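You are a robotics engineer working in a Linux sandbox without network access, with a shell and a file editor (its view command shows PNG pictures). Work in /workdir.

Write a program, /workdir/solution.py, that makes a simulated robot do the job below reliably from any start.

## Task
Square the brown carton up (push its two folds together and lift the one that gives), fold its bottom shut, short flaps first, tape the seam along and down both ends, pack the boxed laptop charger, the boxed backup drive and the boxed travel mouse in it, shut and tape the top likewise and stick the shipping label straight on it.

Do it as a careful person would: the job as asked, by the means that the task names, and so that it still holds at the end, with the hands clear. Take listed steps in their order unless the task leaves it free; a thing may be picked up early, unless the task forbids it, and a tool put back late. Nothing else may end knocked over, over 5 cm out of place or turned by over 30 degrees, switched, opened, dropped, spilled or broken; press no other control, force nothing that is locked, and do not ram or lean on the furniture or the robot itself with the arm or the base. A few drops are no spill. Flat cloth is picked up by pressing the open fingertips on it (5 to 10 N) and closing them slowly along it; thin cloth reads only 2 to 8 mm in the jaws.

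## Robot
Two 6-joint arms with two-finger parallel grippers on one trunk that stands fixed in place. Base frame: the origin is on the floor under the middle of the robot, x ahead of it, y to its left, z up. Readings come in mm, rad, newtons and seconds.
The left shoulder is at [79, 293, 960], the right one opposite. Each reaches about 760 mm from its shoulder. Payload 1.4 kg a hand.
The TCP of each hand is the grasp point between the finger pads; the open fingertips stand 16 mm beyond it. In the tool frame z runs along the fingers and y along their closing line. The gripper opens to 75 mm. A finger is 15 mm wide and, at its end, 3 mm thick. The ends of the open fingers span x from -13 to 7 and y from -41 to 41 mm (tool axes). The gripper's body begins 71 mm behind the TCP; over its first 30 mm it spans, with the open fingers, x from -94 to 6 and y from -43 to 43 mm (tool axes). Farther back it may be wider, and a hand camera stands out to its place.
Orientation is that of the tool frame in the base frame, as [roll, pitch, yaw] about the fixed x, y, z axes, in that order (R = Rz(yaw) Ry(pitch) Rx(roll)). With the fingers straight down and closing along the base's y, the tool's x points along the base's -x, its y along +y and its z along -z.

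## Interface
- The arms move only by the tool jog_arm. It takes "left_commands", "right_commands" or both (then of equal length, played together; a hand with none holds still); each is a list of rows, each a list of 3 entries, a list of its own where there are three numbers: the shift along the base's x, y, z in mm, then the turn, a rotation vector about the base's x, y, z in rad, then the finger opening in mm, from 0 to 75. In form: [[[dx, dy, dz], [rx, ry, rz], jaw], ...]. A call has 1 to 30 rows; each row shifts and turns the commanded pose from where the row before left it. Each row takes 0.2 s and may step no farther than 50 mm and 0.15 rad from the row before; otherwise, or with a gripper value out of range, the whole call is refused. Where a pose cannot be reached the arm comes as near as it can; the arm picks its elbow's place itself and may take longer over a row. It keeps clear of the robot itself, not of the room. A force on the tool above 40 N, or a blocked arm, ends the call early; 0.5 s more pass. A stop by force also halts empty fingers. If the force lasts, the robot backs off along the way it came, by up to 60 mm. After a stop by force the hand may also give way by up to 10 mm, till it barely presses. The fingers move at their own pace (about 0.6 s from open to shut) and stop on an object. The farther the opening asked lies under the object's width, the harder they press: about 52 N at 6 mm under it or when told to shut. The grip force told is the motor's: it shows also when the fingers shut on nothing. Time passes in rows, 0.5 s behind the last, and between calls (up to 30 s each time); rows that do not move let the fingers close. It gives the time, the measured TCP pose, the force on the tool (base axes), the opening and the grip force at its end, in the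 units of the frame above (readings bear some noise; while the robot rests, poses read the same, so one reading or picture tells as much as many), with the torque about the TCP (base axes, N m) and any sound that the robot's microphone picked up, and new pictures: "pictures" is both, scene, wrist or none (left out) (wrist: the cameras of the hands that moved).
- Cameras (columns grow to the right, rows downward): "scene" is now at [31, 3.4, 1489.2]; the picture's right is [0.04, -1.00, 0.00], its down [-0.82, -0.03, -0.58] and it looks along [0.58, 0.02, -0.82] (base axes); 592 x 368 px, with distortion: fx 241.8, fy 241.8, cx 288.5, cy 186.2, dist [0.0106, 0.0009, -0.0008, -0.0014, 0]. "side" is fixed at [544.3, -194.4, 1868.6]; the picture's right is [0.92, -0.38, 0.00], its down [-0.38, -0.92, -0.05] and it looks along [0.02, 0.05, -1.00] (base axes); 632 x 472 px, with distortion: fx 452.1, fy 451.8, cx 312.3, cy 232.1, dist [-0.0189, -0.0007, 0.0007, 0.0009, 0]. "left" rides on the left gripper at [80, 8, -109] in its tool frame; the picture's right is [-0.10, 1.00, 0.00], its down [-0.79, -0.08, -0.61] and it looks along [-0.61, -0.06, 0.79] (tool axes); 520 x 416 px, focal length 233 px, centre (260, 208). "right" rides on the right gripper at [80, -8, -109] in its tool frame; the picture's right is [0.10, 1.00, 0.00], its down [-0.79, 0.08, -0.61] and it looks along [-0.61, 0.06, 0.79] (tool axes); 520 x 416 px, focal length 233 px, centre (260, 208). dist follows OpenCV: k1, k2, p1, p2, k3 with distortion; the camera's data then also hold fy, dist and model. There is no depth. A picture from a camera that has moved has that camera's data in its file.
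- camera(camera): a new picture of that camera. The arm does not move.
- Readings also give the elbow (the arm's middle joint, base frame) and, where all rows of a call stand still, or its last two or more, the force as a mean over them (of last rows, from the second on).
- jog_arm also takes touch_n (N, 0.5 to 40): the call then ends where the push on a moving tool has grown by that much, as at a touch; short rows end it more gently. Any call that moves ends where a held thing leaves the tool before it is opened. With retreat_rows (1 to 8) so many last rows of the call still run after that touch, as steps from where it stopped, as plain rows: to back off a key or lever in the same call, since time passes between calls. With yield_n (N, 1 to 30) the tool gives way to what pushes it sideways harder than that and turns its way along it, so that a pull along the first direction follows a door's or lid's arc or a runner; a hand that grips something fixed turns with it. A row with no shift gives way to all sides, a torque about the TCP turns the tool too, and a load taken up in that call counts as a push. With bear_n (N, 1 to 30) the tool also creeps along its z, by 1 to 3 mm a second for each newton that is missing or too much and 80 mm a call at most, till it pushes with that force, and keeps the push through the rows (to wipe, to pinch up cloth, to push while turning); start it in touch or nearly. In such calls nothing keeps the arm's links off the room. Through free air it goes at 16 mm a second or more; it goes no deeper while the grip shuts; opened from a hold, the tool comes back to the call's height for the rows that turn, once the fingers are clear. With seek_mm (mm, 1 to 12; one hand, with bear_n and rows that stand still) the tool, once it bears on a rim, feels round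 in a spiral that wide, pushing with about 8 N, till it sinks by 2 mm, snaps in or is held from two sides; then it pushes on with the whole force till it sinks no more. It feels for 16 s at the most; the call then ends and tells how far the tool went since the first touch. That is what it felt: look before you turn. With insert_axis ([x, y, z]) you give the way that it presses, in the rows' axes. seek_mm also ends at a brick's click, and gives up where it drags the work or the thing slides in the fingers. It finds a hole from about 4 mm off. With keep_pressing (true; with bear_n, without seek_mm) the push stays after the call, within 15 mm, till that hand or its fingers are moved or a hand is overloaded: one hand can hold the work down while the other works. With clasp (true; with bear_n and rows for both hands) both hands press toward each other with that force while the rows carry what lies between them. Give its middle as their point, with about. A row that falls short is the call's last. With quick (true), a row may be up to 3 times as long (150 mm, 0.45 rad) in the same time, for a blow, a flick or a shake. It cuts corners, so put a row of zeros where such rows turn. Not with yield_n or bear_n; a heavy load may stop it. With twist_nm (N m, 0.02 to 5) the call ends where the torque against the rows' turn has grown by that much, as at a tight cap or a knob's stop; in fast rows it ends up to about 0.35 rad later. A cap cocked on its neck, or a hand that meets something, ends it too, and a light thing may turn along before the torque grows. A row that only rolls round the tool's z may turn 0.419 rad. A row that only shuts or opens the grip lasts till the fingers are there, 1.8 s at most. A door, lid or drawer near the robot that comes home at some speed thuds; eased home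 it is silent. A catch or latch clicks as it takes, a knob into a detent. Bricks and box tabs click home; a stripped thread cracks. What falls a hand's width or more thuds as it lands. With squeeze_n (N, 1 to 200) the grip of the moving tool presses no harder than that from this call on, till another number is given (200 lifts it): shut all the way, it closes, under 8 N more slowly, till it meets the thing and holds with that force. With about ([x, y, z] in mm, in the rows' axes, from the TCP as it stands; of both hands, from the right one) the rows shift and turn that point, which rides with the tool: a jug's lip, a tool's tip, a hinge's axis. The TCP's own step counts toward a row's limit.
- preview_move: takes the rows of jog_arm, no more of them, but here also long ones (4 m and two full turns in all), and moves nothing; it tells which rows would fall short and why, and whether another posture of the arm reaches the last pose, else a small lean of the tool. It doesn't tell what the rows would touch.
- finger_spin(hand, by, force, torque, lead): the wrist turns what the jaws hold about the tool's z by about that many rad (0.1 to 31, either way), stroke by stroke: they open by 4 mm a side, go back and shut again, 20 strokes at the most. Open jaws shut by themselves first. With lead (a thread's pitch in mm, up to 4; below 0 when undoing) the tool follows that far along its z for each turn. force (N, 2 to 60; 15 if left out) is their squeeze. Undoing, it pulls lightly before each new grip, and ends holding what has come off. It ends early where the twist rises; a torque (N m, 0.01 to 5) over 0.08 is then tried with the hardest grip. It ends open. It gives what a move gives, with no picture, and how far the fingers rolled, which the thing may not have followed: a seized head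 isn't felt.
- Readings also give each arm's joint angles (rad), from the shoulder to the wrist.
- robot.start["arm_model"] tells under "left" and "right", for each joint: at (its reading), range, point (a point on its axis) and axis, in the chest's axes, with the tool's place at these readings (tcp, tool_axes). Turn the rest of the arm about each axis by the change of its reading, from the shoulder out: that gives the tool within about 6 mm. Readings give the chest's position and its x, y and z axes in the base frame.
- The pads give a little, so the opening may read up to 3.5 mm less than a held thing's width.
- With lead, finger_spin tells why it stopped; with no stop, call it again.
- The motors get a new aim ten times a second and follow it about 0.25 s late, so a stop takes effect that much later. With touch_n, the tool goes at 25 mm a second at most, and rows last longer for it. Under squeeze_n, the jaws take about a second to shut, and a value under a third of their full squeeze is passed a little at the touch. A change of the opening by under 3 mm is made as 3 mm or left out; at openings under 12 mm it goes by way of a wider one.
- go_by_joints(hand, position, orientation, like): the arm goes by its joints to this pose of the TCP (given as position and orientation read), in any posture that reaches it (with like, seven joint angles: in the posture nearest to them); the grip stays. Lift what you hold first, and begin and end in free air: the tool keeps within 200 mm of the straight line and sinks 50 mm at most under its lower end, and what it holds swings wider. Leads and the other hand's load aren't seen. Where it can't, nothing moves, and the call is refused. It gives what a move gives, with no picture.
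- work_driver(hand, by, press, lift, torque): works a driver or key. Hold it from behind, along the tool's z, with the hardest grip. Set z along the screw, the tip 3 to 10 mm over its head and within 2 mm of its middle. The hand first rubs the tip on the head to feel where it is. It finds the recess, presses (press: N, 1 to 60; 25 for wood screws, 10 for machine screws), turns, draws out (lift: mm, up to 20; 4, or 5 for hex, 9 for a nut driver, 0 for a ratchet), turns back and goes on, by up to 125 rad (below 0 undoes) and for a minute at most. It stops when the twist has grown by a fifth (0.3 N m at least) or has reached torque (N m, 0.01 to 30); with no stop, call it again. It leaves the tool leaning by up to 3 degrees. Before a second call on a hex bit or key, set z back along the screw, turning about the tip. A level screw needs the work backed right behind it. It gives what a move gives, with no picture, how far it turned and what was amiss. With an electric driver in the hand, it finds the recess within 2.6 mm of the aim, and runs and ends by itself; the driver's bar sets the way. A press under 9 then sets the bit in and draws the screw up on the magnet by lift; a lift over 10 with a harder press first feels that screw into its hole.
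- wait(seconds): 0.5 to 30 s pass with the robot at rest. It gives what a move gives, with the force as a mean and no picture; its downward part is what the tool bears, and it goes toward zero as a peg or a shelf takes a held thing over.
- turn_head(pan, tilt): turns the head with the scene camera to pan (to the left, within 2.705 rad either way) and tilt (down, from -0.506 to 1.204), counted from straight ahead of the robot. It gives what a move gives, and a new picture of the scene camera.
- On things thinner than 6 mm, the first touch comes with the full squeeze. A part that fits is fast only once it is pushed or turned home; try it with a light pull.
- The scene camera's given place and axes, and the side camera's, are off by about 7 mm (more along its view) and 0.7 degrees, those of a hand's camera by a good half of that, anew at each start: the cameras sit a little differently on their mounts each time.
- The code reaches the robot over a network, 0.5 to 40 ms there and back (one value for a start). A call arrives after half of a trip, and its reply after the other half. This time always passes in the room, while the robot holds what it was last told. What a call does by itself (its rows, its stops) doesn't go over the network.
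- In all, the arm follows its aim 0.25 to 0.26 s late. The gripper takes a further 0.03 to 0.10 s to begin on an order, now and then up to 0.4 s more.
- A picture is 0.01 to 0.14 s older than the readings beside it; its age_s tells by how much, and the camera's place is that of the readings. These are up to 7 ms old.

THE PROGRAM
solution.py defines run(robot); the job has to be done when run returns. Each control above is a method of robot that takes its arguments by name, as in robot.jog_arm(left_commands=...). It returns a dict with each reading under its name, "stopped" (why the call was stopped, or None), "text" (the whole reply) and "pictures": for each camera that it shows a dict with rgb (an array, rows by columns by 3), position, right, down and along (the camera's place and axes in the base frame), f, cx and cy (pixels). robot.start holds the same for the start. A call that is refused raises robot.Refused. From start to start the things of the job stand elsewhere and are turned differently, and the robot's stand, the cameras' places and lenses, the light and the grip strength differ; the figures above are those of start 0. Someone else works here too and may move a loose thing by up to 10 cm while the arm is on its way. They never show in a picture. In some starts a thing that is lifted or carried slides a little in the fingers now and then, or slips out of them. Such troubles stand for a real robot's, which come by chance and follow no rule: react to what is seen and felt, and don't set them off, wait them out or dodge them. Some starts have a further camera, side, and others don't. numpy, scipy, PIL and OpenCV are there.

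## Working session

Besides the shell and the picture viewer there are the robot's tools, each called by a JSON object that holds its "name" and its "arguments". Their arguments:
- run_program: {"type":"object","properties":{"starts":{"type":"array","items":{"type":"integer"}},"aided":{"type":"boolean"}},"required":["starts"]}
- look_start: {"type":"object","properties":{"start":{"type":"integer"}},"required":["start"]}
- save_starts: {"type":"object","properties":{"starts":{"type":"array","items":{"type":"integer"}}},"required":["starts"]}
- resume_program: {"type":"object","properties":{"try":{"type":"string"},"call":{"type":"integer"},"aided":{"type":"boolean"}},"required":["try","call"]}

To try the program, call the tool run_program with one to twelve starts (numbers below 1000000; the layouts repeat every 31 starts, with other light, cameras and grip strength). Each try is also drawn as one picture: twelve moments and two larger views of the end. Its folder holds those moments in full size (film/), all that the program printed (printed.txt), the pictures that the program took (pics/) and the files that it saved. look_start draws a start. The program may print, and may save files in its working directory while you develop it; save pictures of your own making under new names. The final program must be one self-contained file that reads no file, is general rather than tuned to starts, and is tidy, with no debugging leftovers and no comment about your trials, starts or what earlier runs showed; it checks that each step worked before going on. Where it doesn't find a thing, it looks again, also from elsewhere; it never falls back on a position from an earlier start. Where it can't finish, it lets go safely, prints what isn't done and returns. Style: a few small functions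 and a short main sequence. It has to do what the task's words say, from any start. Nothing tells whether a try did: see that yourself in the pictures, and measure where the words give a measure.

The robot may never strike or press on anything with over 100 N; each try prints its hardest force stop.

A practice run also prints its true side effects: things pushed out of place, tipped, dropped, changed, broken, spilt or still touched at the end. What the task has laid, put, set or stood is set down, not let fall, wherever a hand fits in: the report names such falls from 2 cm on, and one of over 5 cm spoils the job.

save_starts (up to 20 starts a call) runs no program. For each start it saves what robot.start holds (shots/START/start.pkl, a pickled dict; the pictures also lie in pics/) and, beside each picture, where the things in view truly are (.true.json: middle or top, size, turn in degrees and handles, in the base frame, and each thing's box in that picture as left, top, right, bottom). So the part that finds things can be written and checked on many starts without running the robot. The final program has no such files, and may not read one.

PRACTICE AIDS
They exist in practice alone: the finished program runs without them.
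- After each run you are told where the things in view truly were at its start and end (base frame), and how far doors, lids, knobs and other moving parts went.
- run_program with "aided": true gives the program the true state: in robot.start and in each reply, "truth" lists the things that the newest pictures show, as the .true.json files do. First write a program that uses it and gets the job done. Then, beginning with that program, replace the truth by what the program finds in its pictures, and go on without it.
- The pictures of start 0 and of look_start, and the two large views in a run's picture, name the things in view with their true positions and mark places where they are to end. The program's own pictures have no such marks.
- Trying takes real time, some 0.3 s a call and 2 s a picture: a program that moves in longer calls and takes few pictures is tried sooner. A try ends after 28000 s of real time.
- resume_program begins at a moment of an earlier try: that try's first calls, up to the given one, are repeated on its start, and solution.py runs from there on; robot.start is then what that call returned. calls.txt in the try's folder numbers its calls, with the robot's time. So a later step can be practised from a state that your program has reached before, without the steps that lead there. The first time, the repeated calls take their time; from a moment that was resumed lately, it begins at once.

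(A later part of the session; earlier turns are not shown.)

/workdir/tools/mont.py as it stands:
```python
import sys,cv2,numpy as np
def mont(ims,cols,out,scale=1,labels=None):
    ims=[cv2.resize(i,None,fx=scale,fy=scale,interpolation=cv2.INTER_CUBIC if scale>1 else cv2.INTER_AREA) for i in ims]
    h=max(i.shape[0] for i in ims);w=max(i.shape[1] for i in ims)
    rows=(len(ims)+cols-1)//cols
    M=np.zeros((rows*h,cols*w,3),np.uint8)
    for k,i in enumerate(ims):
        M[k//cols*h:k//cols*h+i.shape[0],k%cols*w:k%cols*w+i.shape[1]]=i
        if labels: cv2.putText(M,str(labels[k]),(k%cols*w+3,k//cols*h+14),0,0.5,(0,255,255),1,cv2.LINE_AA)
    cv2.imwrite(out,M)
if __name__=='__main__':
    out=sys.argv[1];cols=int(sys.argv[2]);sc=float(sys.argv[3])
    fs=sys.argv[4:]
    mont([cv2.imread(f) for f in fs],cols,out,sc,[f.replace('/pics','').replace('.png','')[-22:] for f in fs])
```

```bash
cd /workdir; tools/sm 163 "FAILED|RETRY|TROUBLE|RELOC|SHORT|LIFT" 200
```

```text
== 163_start68 4 fold the long bottom flaps call 299 t 502.5
 TROUBLE stopped in row 29 (right hand): the held thing left the tool; the commanded pose is now the measured [] [array([519, -506, 1015])]
 # RETRY gun stopped in row 29 (right hand): the held thing left the tool; the commanded pose is now the measured one
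 # LIFT []
 # RETRY taping
FAILED NoRoom('the left hand finds no room') [('steps', 147), ('tape_seam', 2151), ('press_until_shut', 1911), ('press_long_flaps', 1892), ('choose', 912)]
== 163_start70 12 put the tape gun back call 944 t 1512.8
 # RETRY drive the drive has been moved
== 163_start75 4 fold the long bottom flaps call 315 t 537.5
 # RELOCATE 0.25 [439.2 -185. -97.4 16. ] [455. -190. -89.4 16. ]
 # RELOCATE 0.39 [462. -170. 132. 0. 0. 0. 0. -5.] [460. -230. 108. 0. 0. 0. 0. -5.]
 # LIFT ['rip']
 # RETRY taping
FAILED NoRoom('the left hand finds no room') [('steps', 147), ('tape_seam', 2151), ('press_until_shut', 1911), ('press_long_flaps', 1892), ('choose', 912)]
== 163_start77 6 turn the carton over call 470 t 762.7
 # RETRY press 1 [-13. 5.6 4.7]
 TROUBLE stopped in row 27 (right hand): the held thing left the tool; the commanded pose is now the measured [] [array([492, -565, 992])]
 # RELOCATE 0.41 [462. -170. 131.] [535. -125. 179.]
 # RETRY drive the drive has been moved
FAILED Trouble('the drive is not to be found') [('steps', 147), ('pack_all', 2331), ('persist', 1207), ('recover', 1197), ('seek', 1104)]
== 163_start78 12 put the tape gun back call 929 t 1502.4
== 163_start79 10 tape the top call 833 t 1352.2
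 # RELOCATE 0.41 [462. -170. 132. 0. 0. 0. 0. -5.] [550. -210. 72. 0. 0. 0. 0. -5.]
 # RETRY charger the charger is not in the fingers
 # RELOCATE 0.07 [643.7 72.3 -92.4] [165. 245. -88.4]
FAILED Trouble('the label is not in its place') [('steps', 147), ('label_carton', 2464)]
== 163_start80 12 put the tape gun back call 962 t 1552.5
 # RELOCATE 0.06 [586.8 101. -124.1] [160. 280. -180.1]
== 163_start81 5 tape the bottom call 436 t 709.6
 TROUBLE stopped in row 17 (right hand): the held thing left the tool; the commanded pose is now the measured [] [array([529, -488, 1019])]
 TROUBLE stopped in row 3 (left hand): the force on the tool passed its limit at 40 N (the readings are from [] [array([381, -102, 903]), array([523, -258, 914])]
FAILED Trouble('stopped in row 3 (left hand): the force on the tool passed its limit at 40 N (the readings are from after the stop); the commanded pose is no [('steps', 147), ('turn_over', 2216), ('<g
== 163_start83 12 put the tape gun back call 991 t 1665.2
 # RETRY gun the tape gun slides in the fingers
 TROUBLE stopped in row 7 (right hand): the held thing left the tool; the commanded pose is now the measured [] [array([441, -631, 880])]
== 163_start85 12 put the tape gun back call 1039 t 1671.2
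 # LIFT ['snap', 'rip']
 # RETRY taping
 # RETRY gun the gun has been moved
```

```bash
cd /workdir; for s in 68 75; do echo == $s; tools/seg 163_start$s "MARK 4" "FAILED" 150 | grep -vE "^ ?go:|ease|# fit confirm|pin |\? " | tail -48; done
```

```text
== 68
lay_gun:1255 624 r [351 -685 771] e [2 -1 2] [0 -1 0] F [-1 2 1] g60 
lay_gun:1257 625 r [351 -684 851] e [1 0 -3] [1 0 0] F [0 0 -1] g60 
 # confirm gun 0.72 [457.1 -587.2 32. ] [460. -590. 30.]
grip_gun:1242 654 r [377 -666 814] e [-4 0 5] [0 1 0] F [1 0 1] g60 
grip_gun:1243 657 r [380 -669 774] e [-2 -3 5] [-1 0 0] F [0 -1 1] g60 
grip_gun:1244 658 r [380 -668 773] e [-1 -2 4] [0 0 0] F [-1 1 2] g22 
pick_gun:1337 660 r [380 -668 811] e [-1 -2 -3] [0 0 0] F [0 0 -5] g22 
lay_gun:1251 662 r [346 -684 809] e [-3 -1 5] [0 0 -1] F [0 0 -4] g22 
lay_gun:1252 664 r [353 -684 777] e [4 0 7] [0 -1 0] F [-1 -1 1] g22 
lay_gun:1254 665 r [352 -683 776] e [3 0 7] [0 -1 0] F [-1 0 7] g22 
lay_gun:1255 667 r [350 -683 771] e [1 0 2] [0 0 0] F [-1 0 3] g60 
lay_gun:1257 669 r [353 -684 847] e [4 0 -7] [1 0 0] F [-1 0 0] g60 
 # confirm gun 0.74 [425. -605. 32.] [430. -610. 30.]
grip_gun:1242 678 r [351 -683 812] e [-1 1 3] [-1 1 0] F [0 0 0] g60 
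grip_gun:1243 681 r [351 -683 771] e [-1 1 2] [-1 0 0] F [0 0 1] g60 
grip_gun:1244 683 r [350 -685 768] e [-2 -1 -1] [-1 1 0] F [-1 2 1] g22 
 # seat 0.53 [-0.3 -0.1] 0
 # swing 20 [518.3 -474.5 997.5]
bring_gun:2082 693 r [602 -310 1000] e [0 -1 3] [0 0 -1] F [-2 1 -5] g22 
 # seat 0.66 [-0.4 0.1] 91
run_tape:2102 697 r [548 -275 858] e [1 -5 -4] [0 0 0] F [3 -1 -3] g22 
bear_down:2053 699 l [430 -136 902] e [4 -2 -8] [0 0 0] F [3 -1 26] g42 
 # -126.5 -47 miss [-5 0 -5] [0 0 0] [0 0 0] [-4 2 -4]
 # -126.5 -47 miss [-5 1 -1] [3 0 3] [0 0 0] [-5 1 -3]
 # -120.5 -47 miss [-9 2 0] [0 0 4] [0 0 0] [-6 1 -3]
 # -120.5 -47 miss [0 1 6] [0 -1 4] [-6 0 0] [-3 0 -6]
 # -120.5 -38.5 miss [0 0 1] [0 -2 0] [-6 0 0] [-4 0 -5]
 # -120.5 -30 miss [0 0 2] [0 -2 0] [-6 0 0] [-3 -1 -6]
 # -120.5 -21.5 miss [0 0 1] [0 -2 -1] [-6 0 0] [-2 -1 -6]
 # -120.5 -13 miss [-1 1 2] [0 -2 -2] [-6 0 0] [-4 -1 -6]
 # -120.5 -13 miss [-2 0 1] [0 -2 -3] [-6 0 0] [1 0 -5]
 # heard []
 # LIFT []
bear_down:2053 709 l [431 -138 909] e [5 -3 -1] [-1 -1 0] F [2 0 18] g42 
succeeds:35 712 r [513 -259 995] e [-31 12 -28] [0 -2 1] F [-1 0 -4] g22 !!-19
withdraw:1715 714 l [432 -138 923] e [6 -3 -2] [-1 -1 0] F [1 0 2] g43 
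withdraw:1716 716 l [403 -106 972] e [0 2 -10] [1 1 0] F [2 -1 1] g42 
take_gun_:2095 724 r [564 -287 983] e [3 -1 5] [0 -1 0] F [1 -1 -4] g22 
 # swing 20 [518.3 -474.5 997.4]
put_gun_b:2089 735 r [354 -682 793] e [3 1 4] [0 -1 1] F [-1 3 -3] g22 
lay_gun:1251 736 r [352 -683 809] e [3 0 5] [0 -1 1] F [-1 0 -3] g22 
lay_gun:1252 737 r [351 -684 776] e [2 0 6] [0 -1 0] F [-1 1 -4] g22 
lay_gun:1254 738 r [349 -685 769] e [-1 -1 0] [0 0 0] F [1 -2 3] g22 
lay_gun:1255 741 r [348 -684 769] e [-1 -1 0] [0 0 0] F [0 0 0] g60 
lay_gun:1257 742 r [350 -684 850] e [0 0 -4] [0 0 0] F [0 1 -1] g60 
 # RETRY taping
 # fit watch_carton carton 0.77 [470.4 -159.3 145. -2.4 87.5 88.3 52.2 53.7] ERR along -1.8 across -3.5 yaw 0.2
FAILED NoRoom('the left hand finds no room') [('steps', 147), ('tape_seam', 2151), ('press_until_shut', 1911), ('press_long_flaps', 1892), ('choose', 
== 75
hold_besi:2048 601 l [484 -110 911] e [1 2 2] [1 -1 0] F [1 0 0] g0 
bear_down:2053 603 l [486 -110 907] e [3 2 -2] [1 -1 0] F [-2 1 9] g0 
 # -30 13 miss [2 0 -1] [5 -2 0] [0 0 -6] [-1 0 1]
 # -30 13 miss [1 0 1] [4 -2 0] [0 0 -6] [-1 -1 3]
 # -20 13 miss [-2 1 0] [3 -2 0] [0 0 -6] [-2 1 3]
 # -10 13 miss [0 1 2] [5 -3 0] [0 0 -6] [-1 1 2]
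 # 0 13 miss [2 -1 -1] [5 -4 0] [0 0 -5] [-2 3 2]
 # 10 13 miss [9 -1 1] [4 -3 0] [0 0 -5] [0 1 3]
 # 20 13 miss [6 2 -1] [-2 -3 0] [0 0 -4] [-1 0 4]
 # 30 13 miss [0 2 1] [-6 -4 0] [0 0 -5] [1 1 3]
 # 40 13 miss [-1 1 0] [-6 -5 0] [0 0 -4] [0 0 1]
 # 50 13 miss [1 -1 0] [-5 -6 0] [0 0 -4] [-1 1 2]
 # 60 13 miss [-4 -1 1] [-6 -5 0] [0 0 -4] [1 0 2]
 # 70 13 miss [-1 -2 -1] [-3 -4 0] [0 0 -4] [0 -1 4]
 # 80 13 miss [-3 -3 0] [-2 -3 0] [0 0 -4] [0 0 2]
 # 90 13 miss [-6 -4 -1] [-1 -1 0] [0 0 -4] [0 1 2]
 # heard ['rip', 'rip', 'rip', 'rip', 'rip', 'rip', 'rip']
 # 100 13 miss [-2 -2 0] [3 1 0] [0 0 -4] [-1 0 2]
 # 100 13 miss [-2 -3 0] [4 2 0] [0 0 -5] [-1 -1 -1]
 # 104 17 miss [5 4 -1] [5 4 0] [0 0 -5] [-1 -2 -4]
 # 118.5 14 miss [1 1 -2] [1 1 1] [0 0 -5] [-2 -1 -4]
 # 125.5 -4 miss [-1 0 3] [1 0 2] [0 0 -5] [-1 1 -5]
bear_down:2053 626 l [484 -107 904] e [1 5 -5] [1 -1 1] F [0 -2 25] g0 
 # 120.5 -10 miss [-6 -5 3] [0 0 0] [0 0 -5] [3 0 -3]
 # 120.5 -10 miss [-3 0 3] [0 3 -2] [-4 0 -5] [8 0 -2]
 # 120.5 -17.75 miss [-2 3 -1] [0 3 -3] [-6 0 -5] [8 -1 -3]
 # 120.5 -25.5 miss [0 2 0] [0 2 -3] [-7 0 -5] [7 -1 -2]
 # 120.5 -33.25 miss [0 2 -1] [0 0 -3] [-7 0 -5] [6 -1 -2]
 # 120.5 -41 miss [0 1 -2] [0 -1 -2] [-7 0 -5] [7 1 -3]
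 # 120.5 -41 miss [0 2 -2] [0 -2 -1] [-7 0 -5] [3 0 -5]
 # heard ['rip']
 # LIFT ['rip']
bear_down:2053 634 l [486 -109 906] e [3 2 -3] [1 -1 0] F [-2 0 13] g0 
 ~ heard: snap
succeeds:35 638 r [387 -93 994] e [2 -2 2] [0 0 -1] F [0 0 -5] g22 
withdraw:1715 639 l [482 -108 915] e [-1 3 -9] [1 0 0] F [2 -1 0] g0 
withdraw:1716 641 l [485 -63 962] e [3 1 -5] [1 0 1] F [2 -1 -1] g0 
take_gun_:2095 649 r [560 -291 979] e [1 -1 0] [0 -1 -1] F [-2 1 -7] g22 
 # swing 20 [518.3 -474.5 1000.9]
put_gun_b:2089 660 r [354 -683 793] e [4 1 4] [-1 -2 1] F [-1 2 -4] g22 
lay_gun:1251 660 r [352 -682 807] e [3 2 3] [0 -1 1] F [-1 3 -4] g22 
lay_gun:1252 662 r [352 -681 777] e [3 3 7] [1 -1 1] F [0 1 -3] g22 
lay_gun:1254 663 r [353 -681 773] e [4 3 4] [1 -2 0] F [-1 0 1] g22 
lay_gun:1255 665 r [351 -682 772] e [1 1 3] [0 -1 0] F [-1 1 1] g60 
lay_gun:1257 667 r [351 -683 848] e [2 1 -6] [1 0 0] F [-1 0 -1] g60 
 # RETRY taping
 # fit watch_carton carton 0.49 [462.9 -174.5 130.8 -0.2 79.1 83.6 91.3 88.3] ERR along -1.5 across 0.5 yaw -0.0
FAILED NoRoom('the left hand finds no room') [('steps', 147), ('tape_seam', 2151), ('press_until_shut', 1911), ('press_long_flaps', 1892), ('choose', 
```

```bash
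cd /workdir; grep -n -B14 -A12 "LIFT" runs/163_start85/log.txt | sed -E 's/ +/ /g; s/\[ /[/g' | cut -c1-140; for s in 70 78 79 80 81 83 85 77; do echo $s $(grep -E "# heard" runs/163_start$s/log.txt | sed -E "s/ +# heard //; s/'rip'/r/g; s/, //g"); done
```

```text
668-grip_gun:1243 1224 r [346 -689 773] e [-3 -1 4] [0 1 0] F [0 -1 1] g60 
669-grip_gun:1244 1226 r [347 -690 773] e [-2 -2 4] [0 1 0] F [0 0 2] g22 
670- # seat 0.41 [0.2 -0.2] 0
671- # swing 20 [518.3 -474.5 998. ]
672-bring_gun:2082 1237 r [617 -297 1004] e [5 -1 6] [0 -1 -1] F [-1 0 -4] g22 
673- # seat 0.46 [-0.8 3.5] 95
674-run_tape:2102 1240 r [575 -261 806] e [18 -2 17] [0 -4 0] F [4 -4 5] g22 
675-bear_down:2053 1242 l [434 -116 832] e [-1 17 -5] [2 0 0] F [-2 3 33] g43 
676- # -126.5 -47.0 miss [-15 14 18] [0 0 0] [0 0 0] [-5 -1 7]
677- # -126.5 -47.0 miss [-15 13 18] [9 -8 -11] [0 0 0] [-7 -2 12]
678- # -126.5 -47.0 miss [-13 14 20] [18 -16 -21] [0 0 0] [-5 -2 16]
679- # -126.5 -47.0 miss [-13 16 21] [19 -17 -25] [0 0 0] [-6 -2 18]
680- # -126.5 -47.0 miss [-13 15 21] [18 -17 -25] [0 0 0] [-5 -1 18]
681- # -126.5 -47.0 miss [-13 15 20] [18 -17 -25] [0 0 0] [-5 -2 17]
682: # LIFT ['snap', 'rip']
683-bear_down:2053 1249 l [436 -120 841] e [2 13 4] [2 0 0] F [-2 7 23] g43 
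684-succeeds:35 1253 r [551 -264 899] e [20 -9 5] [-2 -4 0] F [-3 1 -6] g22 
685-withdraw:1715 1254 l [436 -123 849] e [1 10 -2] [1 0 0] F [-2 2 3] g43 
686- ~ heard: snap
687-withdraw:1716 1256 l [412 -101 909] e [1 6 0] [0 -1 0] F [2 -2 -1] g43 
688-go:957 1261 l [443 309 1341] e [3 9 3] [0 -1 1] F [0 1 0] g43 
689-take_gun_:2095 1264 r [577 -276 914] e [6 -1 8] [0 -1 -1] F [-3 0 -6] g22 
690- # swing 20 [518.3 -474.5 995.7]
691-put_gun_b:2089 1274 r [357 -687 796] e [5 -5 7] [-2 -1 1] F [0 1 -4] g22 
692-lay_gun:1251 1275 r [352 -686 810] e [3 -3 6] [-1 0 0] F [0 -1 -5] g22 
693-lay_gun:1252 1277 r [350 -685 779] e [1 -2 9] [0 0 0] F [0 0 -3] g22 
694-lay_gun:1254 1278 r [350 -688 775] e [1 -4 6] [-1 0 1] F [-1 3 1] g22 
70 [rrr] [rrrrr] [rrrrr] [rrr] [rrr] [rrrrr] [rrrrr] [rrr]
78 [rrr] [rrrrr] [rrrrrr] [rrr] [r'snap'r'snap'rrr] [rrrrr] [rrrrrr] [rrr]
79 [rrr] [rrrr] [rrrrrr] [rrr] [r'snap'rrr] [rrrr] [rrrrrrr] [rrr]
80 [rrr] [rrrrr] [rrrrrr] [rrr] [r'snap'r'snap'rrr] [rrrrr] [rrrrrr] [rrr]
81 [rrr] [rrrrr] [rrrrrr] [rrr]
83 [rrr] [rrrr] [rrrrrrr] [rrr] [rrr] [rrrrr] [rrrrrr] [rrr]
85 [rrr] [rrrr] [rrrrrrr] [rrr] [rrr] [rrrrr] [rrrrrr] [rrr]
77 [rrr] [rrrr] [rrrrrr] [rrr]
```

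```bash
cd /workdir; for r in 163_start70 163_start78 163_start79 163_start80 163_start81 163_start83 163_start85 163_start77 163_start75 155_start68; do echo $r $(grep -E "# -120.5 (-38.5|-30.0|-21.5)" runs/$r/log.txt | sed -E 's/.*\[ *(-?[0-9]+) +(-?[0-9]+) +(-?[0-9]+)\]$/\1/' | tr '\n' ' '); done; ls runs/163_start68/pics/*.png | sort -V | tail -12 | xargs -n1 basename | tr '\n' ' '
```

```text
163_start70 -6 -6 -6 -6 -6 -5
163_start78 -5 -7 -6 -7 -6 -6
163_start79 -6 -6 -6 -5 -6 -6
163_start80 -6 -5 -4 -6 -6 -6
163_start81 -4 -3 -3
163_start83 -5 -4 -3 -6 -5 -7
163_start85 -6 -6 -6 -5 -6 -6
163_start77 -6 -7 -6
163_start75 -4 -5 -7
155_start68 -7 -6 -4
390_scene.png 393_right.png 397_scene.png 398_right.png 411_scene.png 412_right.png 417_right.png 421_right.png 451_scene.png 455_left.png 456_right.png 457_side.png 
```

```bash
cd /workdir; P=runs/163_start68/pics; Q=runs/163_start85; grep -n -B32 "bring_gun:2082 1237" $Q/log.txt | grep -E "fit|pressed|> " | sed -E 's/ +/ /g' | cut -c1-170; grep -A3 "RETRY taping" $Q/log.txt | cut -c1-150;  grep -E "# fit watch" $Q/log.txt | tail -2 | cut -c1-150; grep -nE "camera" $Q/calls.txt | awk '{print}' | grep -E " 12[0-9][0-9]\." | cut -c1-80 | head -20; python3 tools/mont.py v/a.png 3 0.9 $P/417_right.png $P/421_right.png $P/456_right.png
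```

```text
644- > held [ 533 -105 787] yaw -46.0 tilt 90 bbf=90.0 btf=73.8 ftf=38.4 ltf=88.6 lw=89.9 rbf=89.7 rtf=88.7 
648- > creased [ 528 -109 787] yaw -47.0 tilt 90 bbf=90.0 btf=39.2 ftf=38.4 ltf=85.8 lw=89.9 rbf=89.7 rtf=85.9 
652- # fit glance carton 0.53 [ 470.5 -162.8 132.1 2.3 84.9 81.9 39.2 37.7] ERR along 5.4 across -4.9 yaw -0.8
661- # pressed [-0.8 5.7 3.6]
662- > done 9 [ 528 -108 787] yaw -47.0 tilt 90 btf=90.3 ftf=89.9 ltf=90.0 lw=89.9 rbf=89.7 rtf=90.0 
666- # fit confirm gun 0.82 [ 424. -608.2 32.5] 
   # RETRY taping
go:957 1282 l [ 441  309 1340] e [2 9 2] [0 0 1] F [0 0 0] g43 
go:957 1288 r [ 441 -301 1335] e [ 1 -2 -3] [1 1 0] F [1 0 2] g60 
   # ease left 25 (-58, 55, 0)
   # fit watch_carton carton 0.67 [ 468.8 -166.9  130.    -0.3   89.4   87.5   38.5   76.9] ERR along 2.8 across -4.7 yaw -0.2
   # fit watch_carton carton 0.73 [ 466.9 -167.3  128.6    0.7   80.3   80.4   90.5   89.7] ERR along 4.0 across -8.6 yaw -0.9
734:734 1201.2 s camera
735:735 1201.2 s camera
736:736 1201.2 s camera
745:745 1211.3 s camera
749:749 1219.5 s camera
750:750 1219.6 s camera
755:755 1227.2 s camera
759:759 1238.5 s camera
784:784 1289.7 s camera
788:788 1298.4 s camera
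789:789 1298.4 s camera
```

View /workdir/v/a.png

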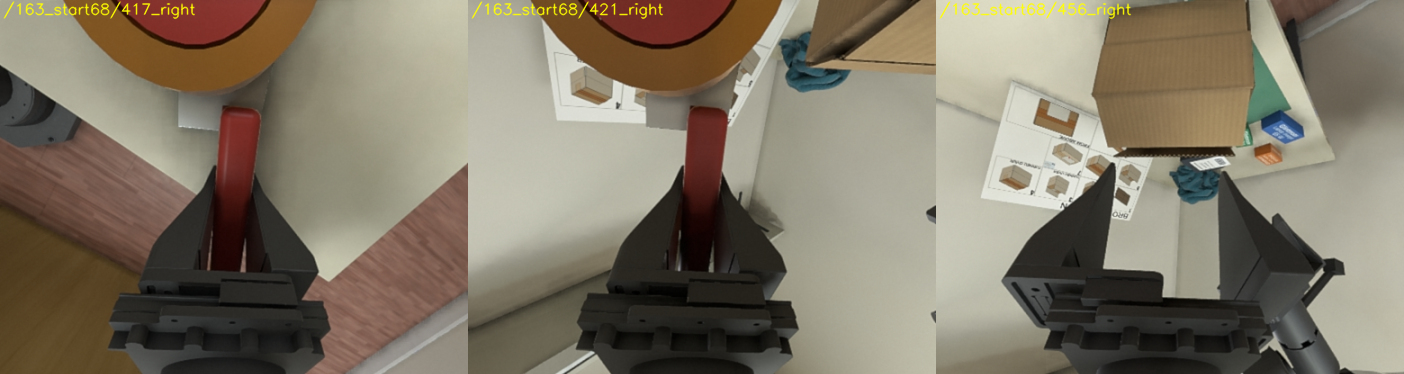

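```bash
cd /workdir; Q=runs/163_start85; ls $Q/film; ls $Q/pics/*.png | sort -V | xargs -n1 basename | awk -F_ '$1>740 && $1<800' | tr '\n' ' '; python3 tools/mont.py v/a.png 3 0.9 $(ls $Q/pics/*.png | sort -V | awk -F'[/_]' '$(NF-1)>743 && $(NF-1)<792')
```

```text
00_0s.png
01_155s.png
02_440s.png
03_672s.png
04_932s.png
05_1054s.png
06_1201s.png
07_1335s.png
08_1488s.png
09_1533s.png
10_1639s.png
11_1671s.png
751_side.png 755_side.png 758_scene.png 759_left.png 760_right.png 768_side.png 772_side.png 776_scene.png 777_left.png 778_right.png 787_side.png 791_scene.png 792_right.png 797_right.png 
```

View /workdir/v/a.png

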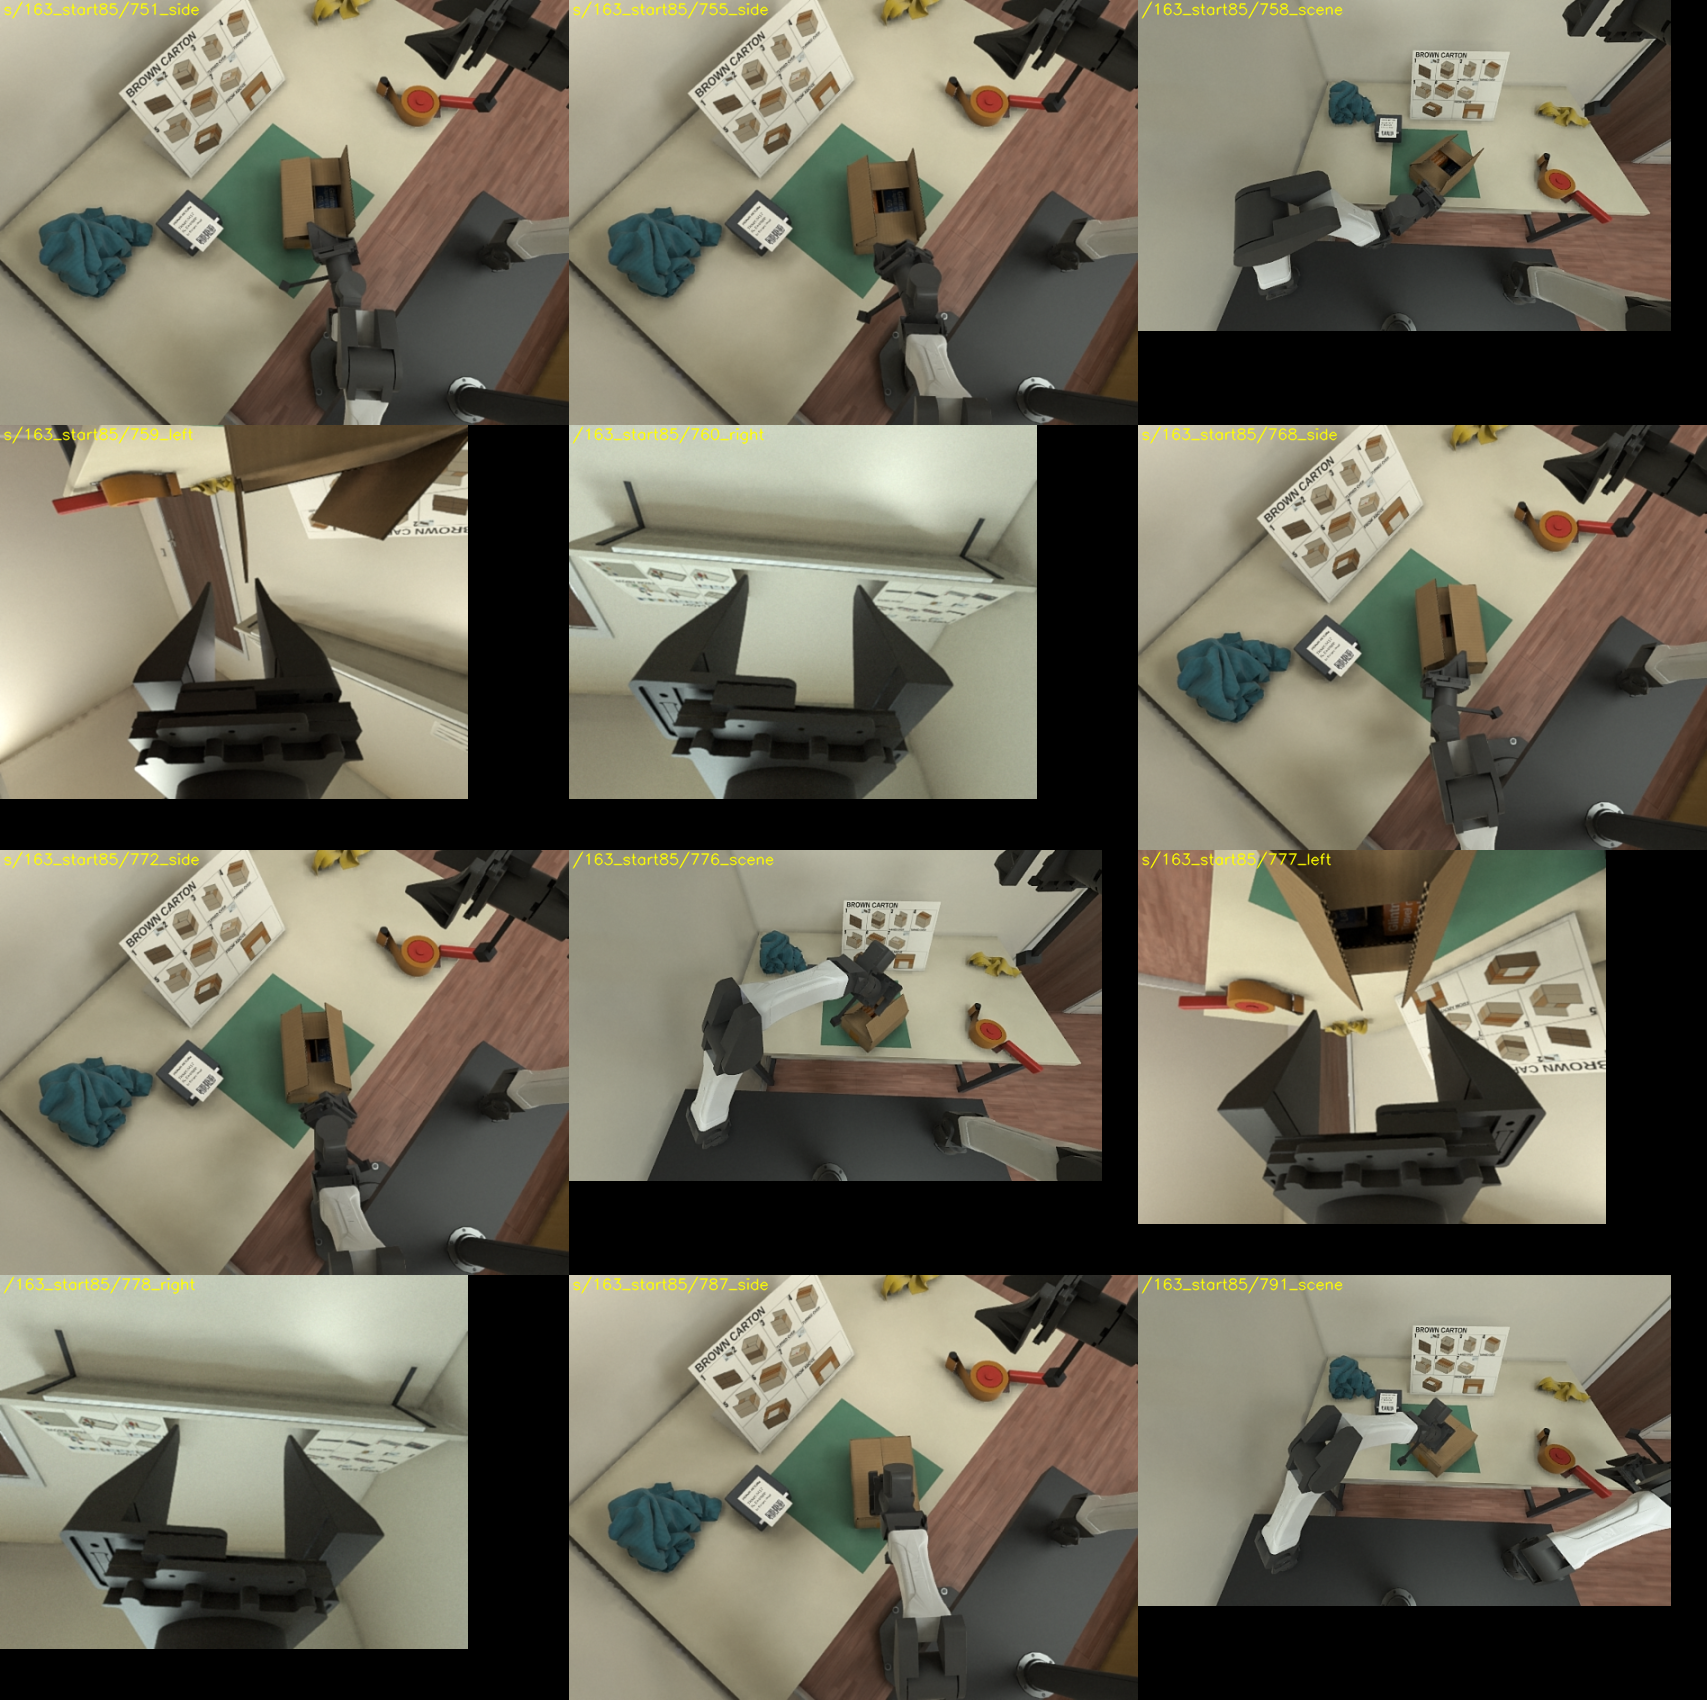

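```bash
cd /workdir; Q=runs/163_start85; python3 tools/mont.py v/a.png 2 1.0 $(ls $Q/pics/*.png | sort -V | awk -F'[/_]' '$(NF-1)>798 && $(NF-1)<836') ; grep -A22 "RETRY taping" $Q/log.txt | grep -vE "go:|ease" | sed -E 's/ +/ /g' | cut -c1-150; grep -E "^go:.* l " $Q/log.txt | awk '{print}' | sed -E 's/ +/ /g' | grep -E "13[0-9][0-9]\]" | sed -E 's/go:[0-9]+ ([0-9]+) l .* e (\[[^]]*\]).*/\1\2/' | tr '\n' ' '
```

```text
 # RETRY taping
 # fit watch_carton carton 0.67 [ 468.8 -166.9 130. -0.3 89.4 87.5 38.5 76.9] ERR along 2.8 across -4.7 yaw -0.2
 # fit glance carton 0.46 [ 465.7 -168.2 129.2 0.4 86. 75.7 39. 77.3] ERR along 3.7 across -8.0 yaw -1.1
arrive:717 1305 l [ 417 -131 887] e [-6 6 1] [ 0 1 -1] F [-1 -3 3] g75 
arrive:720 1306 l [ 426 -137 890] e [-3 6 4] [0 0 0] F [-4 2 0] g75 
press_lon:1897 1307 l [ 428 -135 871] e [-1 8 8] [0 0 0] F [0 1 2] g75 
follow:727 1308 l [ 433 -124 871] e [-1 6 -3] [0 0 0] F [ 2 -3 1] g75 
follow:727 1310 l [ 432 -124 869] e [-3 9 2] [0 0 0] F [-1 2 2] g65 
follow:727 1311 l [ 432 -125 855] e [-4 11 -2] [1 1 0] F [-2 3 5] g53 
follow:727 1312 l [ 433 -124 843] e [-4 14 -3] [2 1 0] F [0 0 8] g46 
follow:727 1313 l [ 433 -126 839] e [-4 15 2] [2 1 0] F [-4 6 21] g43 
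 # pressed [-0.8 3.4 2.3]
 # confirm gun 0.53 [ 442.5 -599.7 31.3] [ 475. -580. 30.]
 # RETRY gun the gun has been moved
158[-1 2 3] 181[-1 0 1] 203[0 0 2] 288[ 1 -3 -8] 298[-1 0 -5] 318[ 1 0 -1] 343[ 0 0 -1] 406[ 0 0 -4] 642[ 1 0 -4] 665[ 0 1 -3] 726[4 4 2] 748[-2 0 -3] 771[-2 -1 -3] 825[ 3 5 -6] 901[1 4 1] 982[ 2 5 -6] 1020[ 3 6 -5] 1086[ 1 5 -1] 1261[3 9 3] 1282[2 9 2] 1477[1 3 5] 1500[1 3 4] 1575[-2 7 1] 
```

View /workdir/v/a.png

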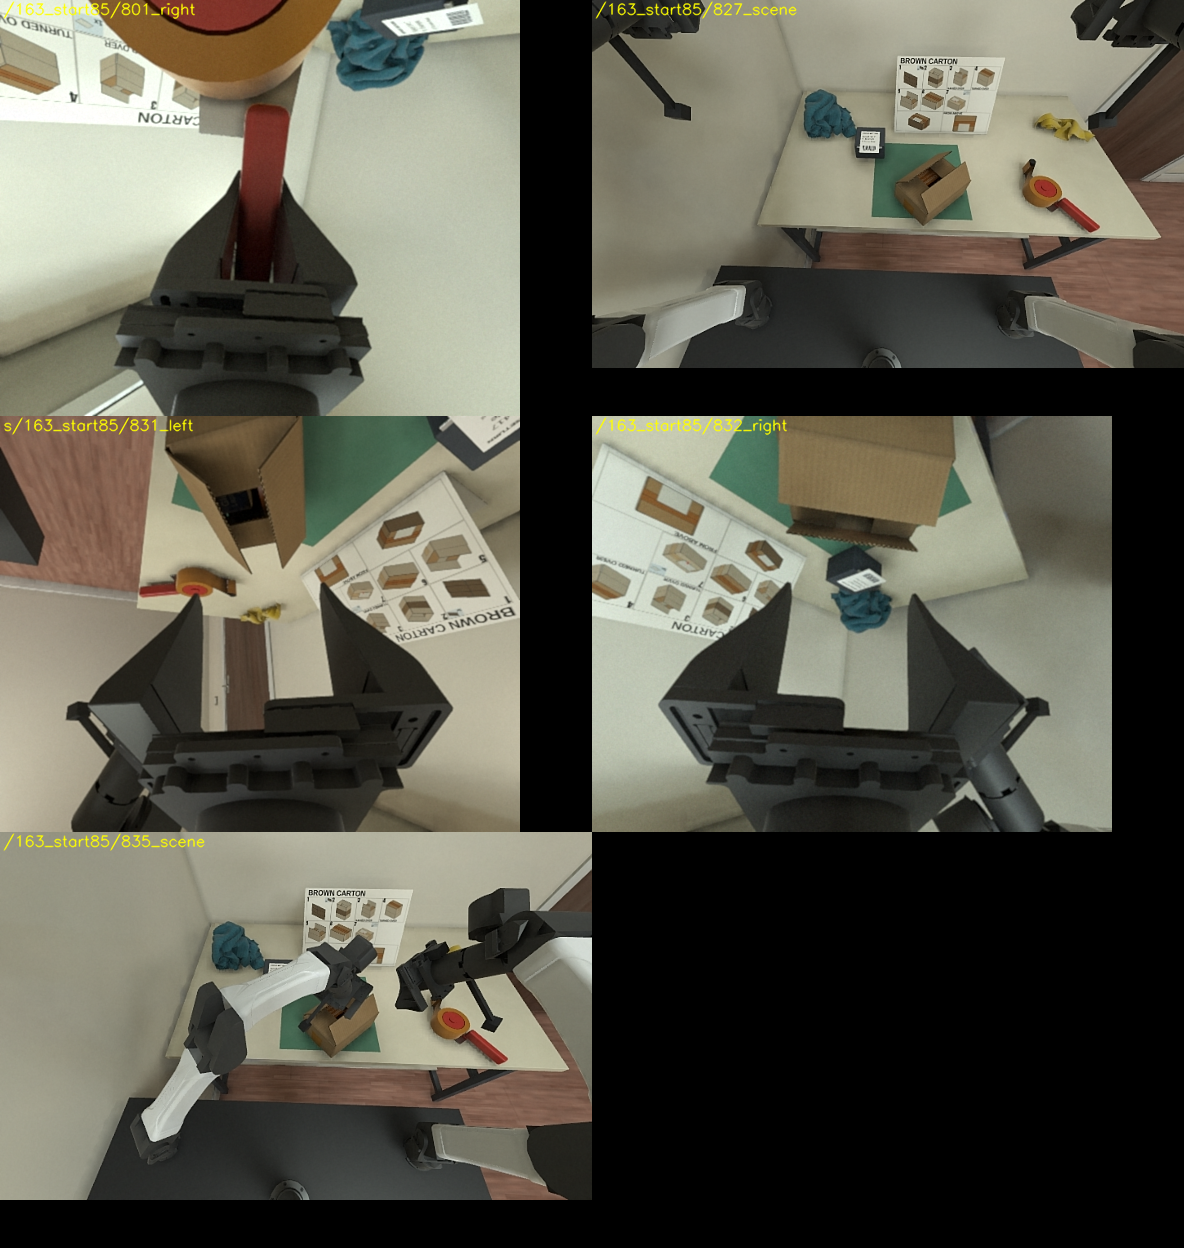

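```bash
cd /workdir; grep -E "sees|feeder|RELOC" runs/163_start79/log.txt | tail -7 | cut -c1-140;  tools/seg 163_start81 "MARK 5" "FAILED" 170 | grep -vE "^ ?go:|\? " | tail -24; echo; tools/seg 163_start77 "MARK 5" "FAILED" 150 | grep -vE "^ ?go:|\? |ease|clasp" | tail -62
```

```text
   # confirm feeder 0.44 [643.8  73.1 -91.2] [640.  70. -90.]
   # fit confirm feeder 0.20 [643.7  72.3 -92.4] 
   # fit glance feeder 0.07 [651.3  74.6 -91.2] 
   # RELOCATE 0.07 [643.7  72.3 -92.4] [165.  245.  -88.4]
   # fit glance feeder 0.11 [201.2 269.3 -81.2] 
   # sees white 0.0
   # sees white 0.35505444
MARK 5 tape the bottom call 436 t 709.6
 # ease left 12 (-40, 20, 0)
 # ease right 12 (80, 30, 30)
 # clasp 0 [16 1 5] [-15 -3 -5] [0 -1 -3] [0 2 3]
 # clasp 0 [8 1 1] [-7 -2 -1] [0 -1 -4] [0 3 4]
 # clasp 0 [-1 0 2] [0 -1 -1] [0 -1 -5] [0 4 5]
 # clasp 0 [-3 -1 1] [3 2 2] [0 -1 -5] [0 3 4]
 # clasp 0 [-2 0 -2] [4 1 2] [0 0 -4] [0 2 3]
 # clasp 1 [-4 0 -2] [4 -1 -2] [0 0 -3] [0 3 4]
 # clasp 2 [-6 0 3] [1 2 0] [0 0 -5] [0 2 4]
 # clasp 3 [-4 3 0] [3 -1 -1] [0 -2 -4] [0 3 5]
 # clasp 4 [-4 -1 -1] [3 1 0] [0 -2 -4] [0 2 4]
 > [426 -202 897] yaw -50 tilt 103 bbf=90.3 fbf=90.2 lbf=90 lw=89.9 rbf=90 
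 # clasp 5 [-3 0 -1] [3 0 -1] [0 -2 -3] [0 3 5]
 # clasp 6 [-4 1 0] [2 0 0] [0 -2 -3] [0 3 5]
 > [441 -190 928] yaw -50 tilt 125 bbf=90.3 fbf=90.2 lbf=89.9 lw=89.9 rbf=89.9 
 TROUBLE stopped in row 3 (left hand): the force on the tool passed its limit at 40 N (the readings are from [] [array([381, -102, 903]), array([523, -258, 914])]
FAILED Trouble('stopped in row 3 (left hand): the force on the tool passed its limit at 40 N (the readings are from after the stop); the commanded pose is no [('steps', 1

tip_up:1603 741 r [495 -138 922] e [-3 -1 0] [0 1 0] F [-1 0 0] g30 
tip_up:1604 743 r [523 -111 879] e [-5 -1 2] [0 1 0] F [-2 -1 0] g30 
tip_up:1605 745 r [526 -111 877] e [-2 0 0] [0 1 0] F [-3 -1 0] g44 
tip_up:1606 747 r [498 -140 943] e [4 0 -4] [0 0 -1] F [3 1 0] g44 
 # fit watch_carton carton 0.68 [454.2 -170. 132.1 0.6 2.2 0.3 1. -5.1] ERR along -1.9 across -4.4 yaw -0.6
 > done 6 [507 -113 787] yaw -47 tilt 90 bbf=90.2 fbf=90.2 ftf=-7.4 lw=89.9 rbf=89.9 
MARK 6 turn the carton over call 470 t 762.7
 # confirm charger 0.84 [402.4 46.8 169. ] [405. 45. 168.]
 # fit confirm charger 0.63 [402.5 46.3 168.7] 
pick_item:2268 772 l [393 50 808] e [-4 3 1] [1 1 0] F [0 1 1] g71 
arrive:717 774 l [400 47 777] e [-3 1 0] [1 0 0] F [-1 0 1] g71 
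arrive:720 775 l [403 47 777] e [-1 1 1] [0 0 0] F [-2 1 1] g71 
pick_item:2270 778 l [405 45 777] e [0 0 0] [0 0 0] F [-1 0 2] g54 
pick_item:2274 780 l [381 50 842] e [0 -1 -4] [0 0 -1] F [0 0 -2] g54 
 # spot (380, 60, 150) 18
put_item:2282 783 l [358 74 842] e [-2 3 -4] [1 1 1] F [1 -1 -2] g54 
arrive:717 785 l [371 66 807] e [-4 3 0] [1 1 1] F [-1 1 -2] g54 
arrive:720 786 l [375 63 808] e [-3 2 1] [1 0 1] F [0 2 -2] g54 
put_item:2284 788 l [381 59 778] e [-1 2 1] [0 0 1] F [-1 1 1] g54 
 > put charger [507 -113 787] yaw -47 tilt 90 bbf=90.2 fbf=90.2 ftf=-7.4 lbf=89.9 lw=89.9 rbf=89.9 
put_item:2286 790 l [382 59 779] e [-1 1 2] [0 0 1] F [0 0 0] g60 
put_item:2288 792 l [364 71 846] e [3 -1 0] [0 0 0] F [1 -1 -1] g60 
 # confirm charger 0.84 [380. 60. 150.] [380. 65. 150.]
 # fit confirm charger 0.61 [379.4 62.8 150.6] 
pick_item:2268 807 r [380 61 813] e [0 -2 4] [0 0 -1] F [0 0 0] g71 
arrive:717 809 r [380 61 781] e [0 -2 4] [0 0 -1] F [0 0 1] g71 
arrive:720 810 r [379 61 777] e [0 -3 3] [0 0 -1] F [0 -1 0] g71 
pick_item:2270 814 r [381 64 776] e [2 -1 2] [0 0 0] F [-1 -2 1] g54 
pick_item:2274 816 r [377 60 846] e [-2 -2 -6] [-1 0 0] F [1 0 -3] g54 
 # fit glance carton 0.45 [454.7 -170.6 132.5 1.4 -2.2 2. 2.2 -5.7] ERR along -2.7 across -4.4 yaw -0.3
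put_item:2282 832 r [442 -191 851] e [3 0 0] [1 -1 0] F [1 -1 -2] g54 
arrive:717 833 r [437 -192 827] e [0 0 2] [0 0 0] F [0 0 -2] g54 
put_item:2284 836 r [437 -193 793] e [1 0 2] [0 0 0] F [0 0 -2] g54 
 > put charger [507 -113 787] yaw -47 tilt 90 bbf=90.2 fbf=90.2 ftf=-7.4 lbf=89.9 lw=89.9 rbf=89.9 
put_item:2286 837 r [438 -194 793] e [1 -2 2] [0 0 0] F [0 0 0] g60 
put_item:2288 841 r [457 -174 977] e [0 -1 -3] [0 1 0] F [2 1 2] g60 
 # confirm drive 0.75 [535.9 96.3 71.8] [530. 90. 72.]
 # fit confirm drive 0.65 [535.6 96.1 71.7] 
pick_item:2268 854 l [533 96 804] e [-3 0 5] [0 0 0] F [-1 0 0] g74 
arrive:717 856 l [534 96 770] e [-1 0 3] [0 0 0] F [0 1 1] g74 
arrive:720 856 l [534 97 766] e [-3 1 1] [0 0 0] F [-3 1 0] g74 
pick_item:2270 860 l [537 96 765] e [0 0 0] [0 0 0] F [-2 1 0] g56 
pick_item:2274 862 l [536 95 836] e [1 -1 -6] [0 0 0] F [0 0 -2] g56 
 # spot (380, 100, 165) 16.865046132519794
put_item:2282 868 l [377 101 839] e [-3 1 -3] [0 1 1] F [1 0 -2] g56 
arrive:717 871 l [378 100 800] e [-2 0 1] [0 0 0] F [0 1 0] g56 
put_item:2284 873 l [381 100 767] e [-1 0 1] [0 0 0] F [-1 0 0] g56 
 > put drive [507 -112 787] yaw -47 tilt 90 bbf=90.2 fbf=90.2 ftf=-7.4 lbf=89.8 lw=89.9 rbf=89.8 
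put_item:2286 875 l [381 100 767] e [-1 0 1] [0 0 0] F [-1 0 1] g56 
put_item:2288 876 l [381 99 837] e [1 -1 -5] [0 0 0] F [1 1 -2] g56 
 # ANCHOR left [3.1 -0.3 -14.1]
 # confirm drive 0.4 [380. 100. 165.] [685. -55. 90.]
 # RETRY drive the drive has been moved
succeeds:35 892 r [381 99 827] e [1 -1 -1] [0 0 0] F [-1 -1 0] g75 
succeeds:35 894 r [395 120 895] e [15 21 -4] [6 -4 0] F [1 3 0] g75 !!-3
 ~ heard: thud
 # pin drive 0.16 0.08 [673.6 -256.4 125.7] 0
 # pin drive 0.16 0.04 [685. -255.2 92. ] 0
 # pin drive 0.11 0.03 [687.7 -257.1 88.6] 0
 # pin drive 0.09 0.03 [688.2 -257. 87.1] 0
 # pin drive 0.06 0.03 [679.9 -254.1 101.6] 0
FAILED Trouble('the drive is not to be found') [('steps', 147), ('pack_all', 2331), ('persist', 1207), ('recover', 1197), ('seek', 1104)]
```

```bash
cd /workdir; Q=runs/163_start81; R=runs/163_start79; python3 tools/mont.py v/a.png 3 0.9 $(ls $Q/pics/*.png | sort -V | tail -3) $Q/film/11* $(ls $R/pics/*_scene.png | sort -V | tail -3 | sed -n '1p;3p'); grep -B1 -A3 "MARK 5" $Q/log.txt | cut -c1-170; grep -E "^go:" $Q/log.txt | tail -2; tail -3 $Q/calls.txt | cut -c1-400
```

```text
   > done 5 [ 407 -220  861] yaw -49.0 tilt 90  bbf=90.3 fbf=90.2 lbf=90.0 lw=89.9 rbf=90.0 
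MARK 5 tape the bottom call 436 t 709.6
   # ease left 12 (-40, 20, 0)
   # ease right 12 (80, 30, 30)
go:956 714 l [ 394 -108 1063] e [-1  2 -6] [ 1  1 -1] F [ 1 -1  0] g75 
go:956 722 r [ 557 -318  916] e [-1 -1  1] [-1  0  0] F [-2  2  0] g75 
go:957 724 r [ 512 -305  841] e [-2  1  1] [-1  0  0] F [-2  1  0] g0 
454 737.0 s camera
455 738.5 s jog_arm
456 738.5 s camera
```

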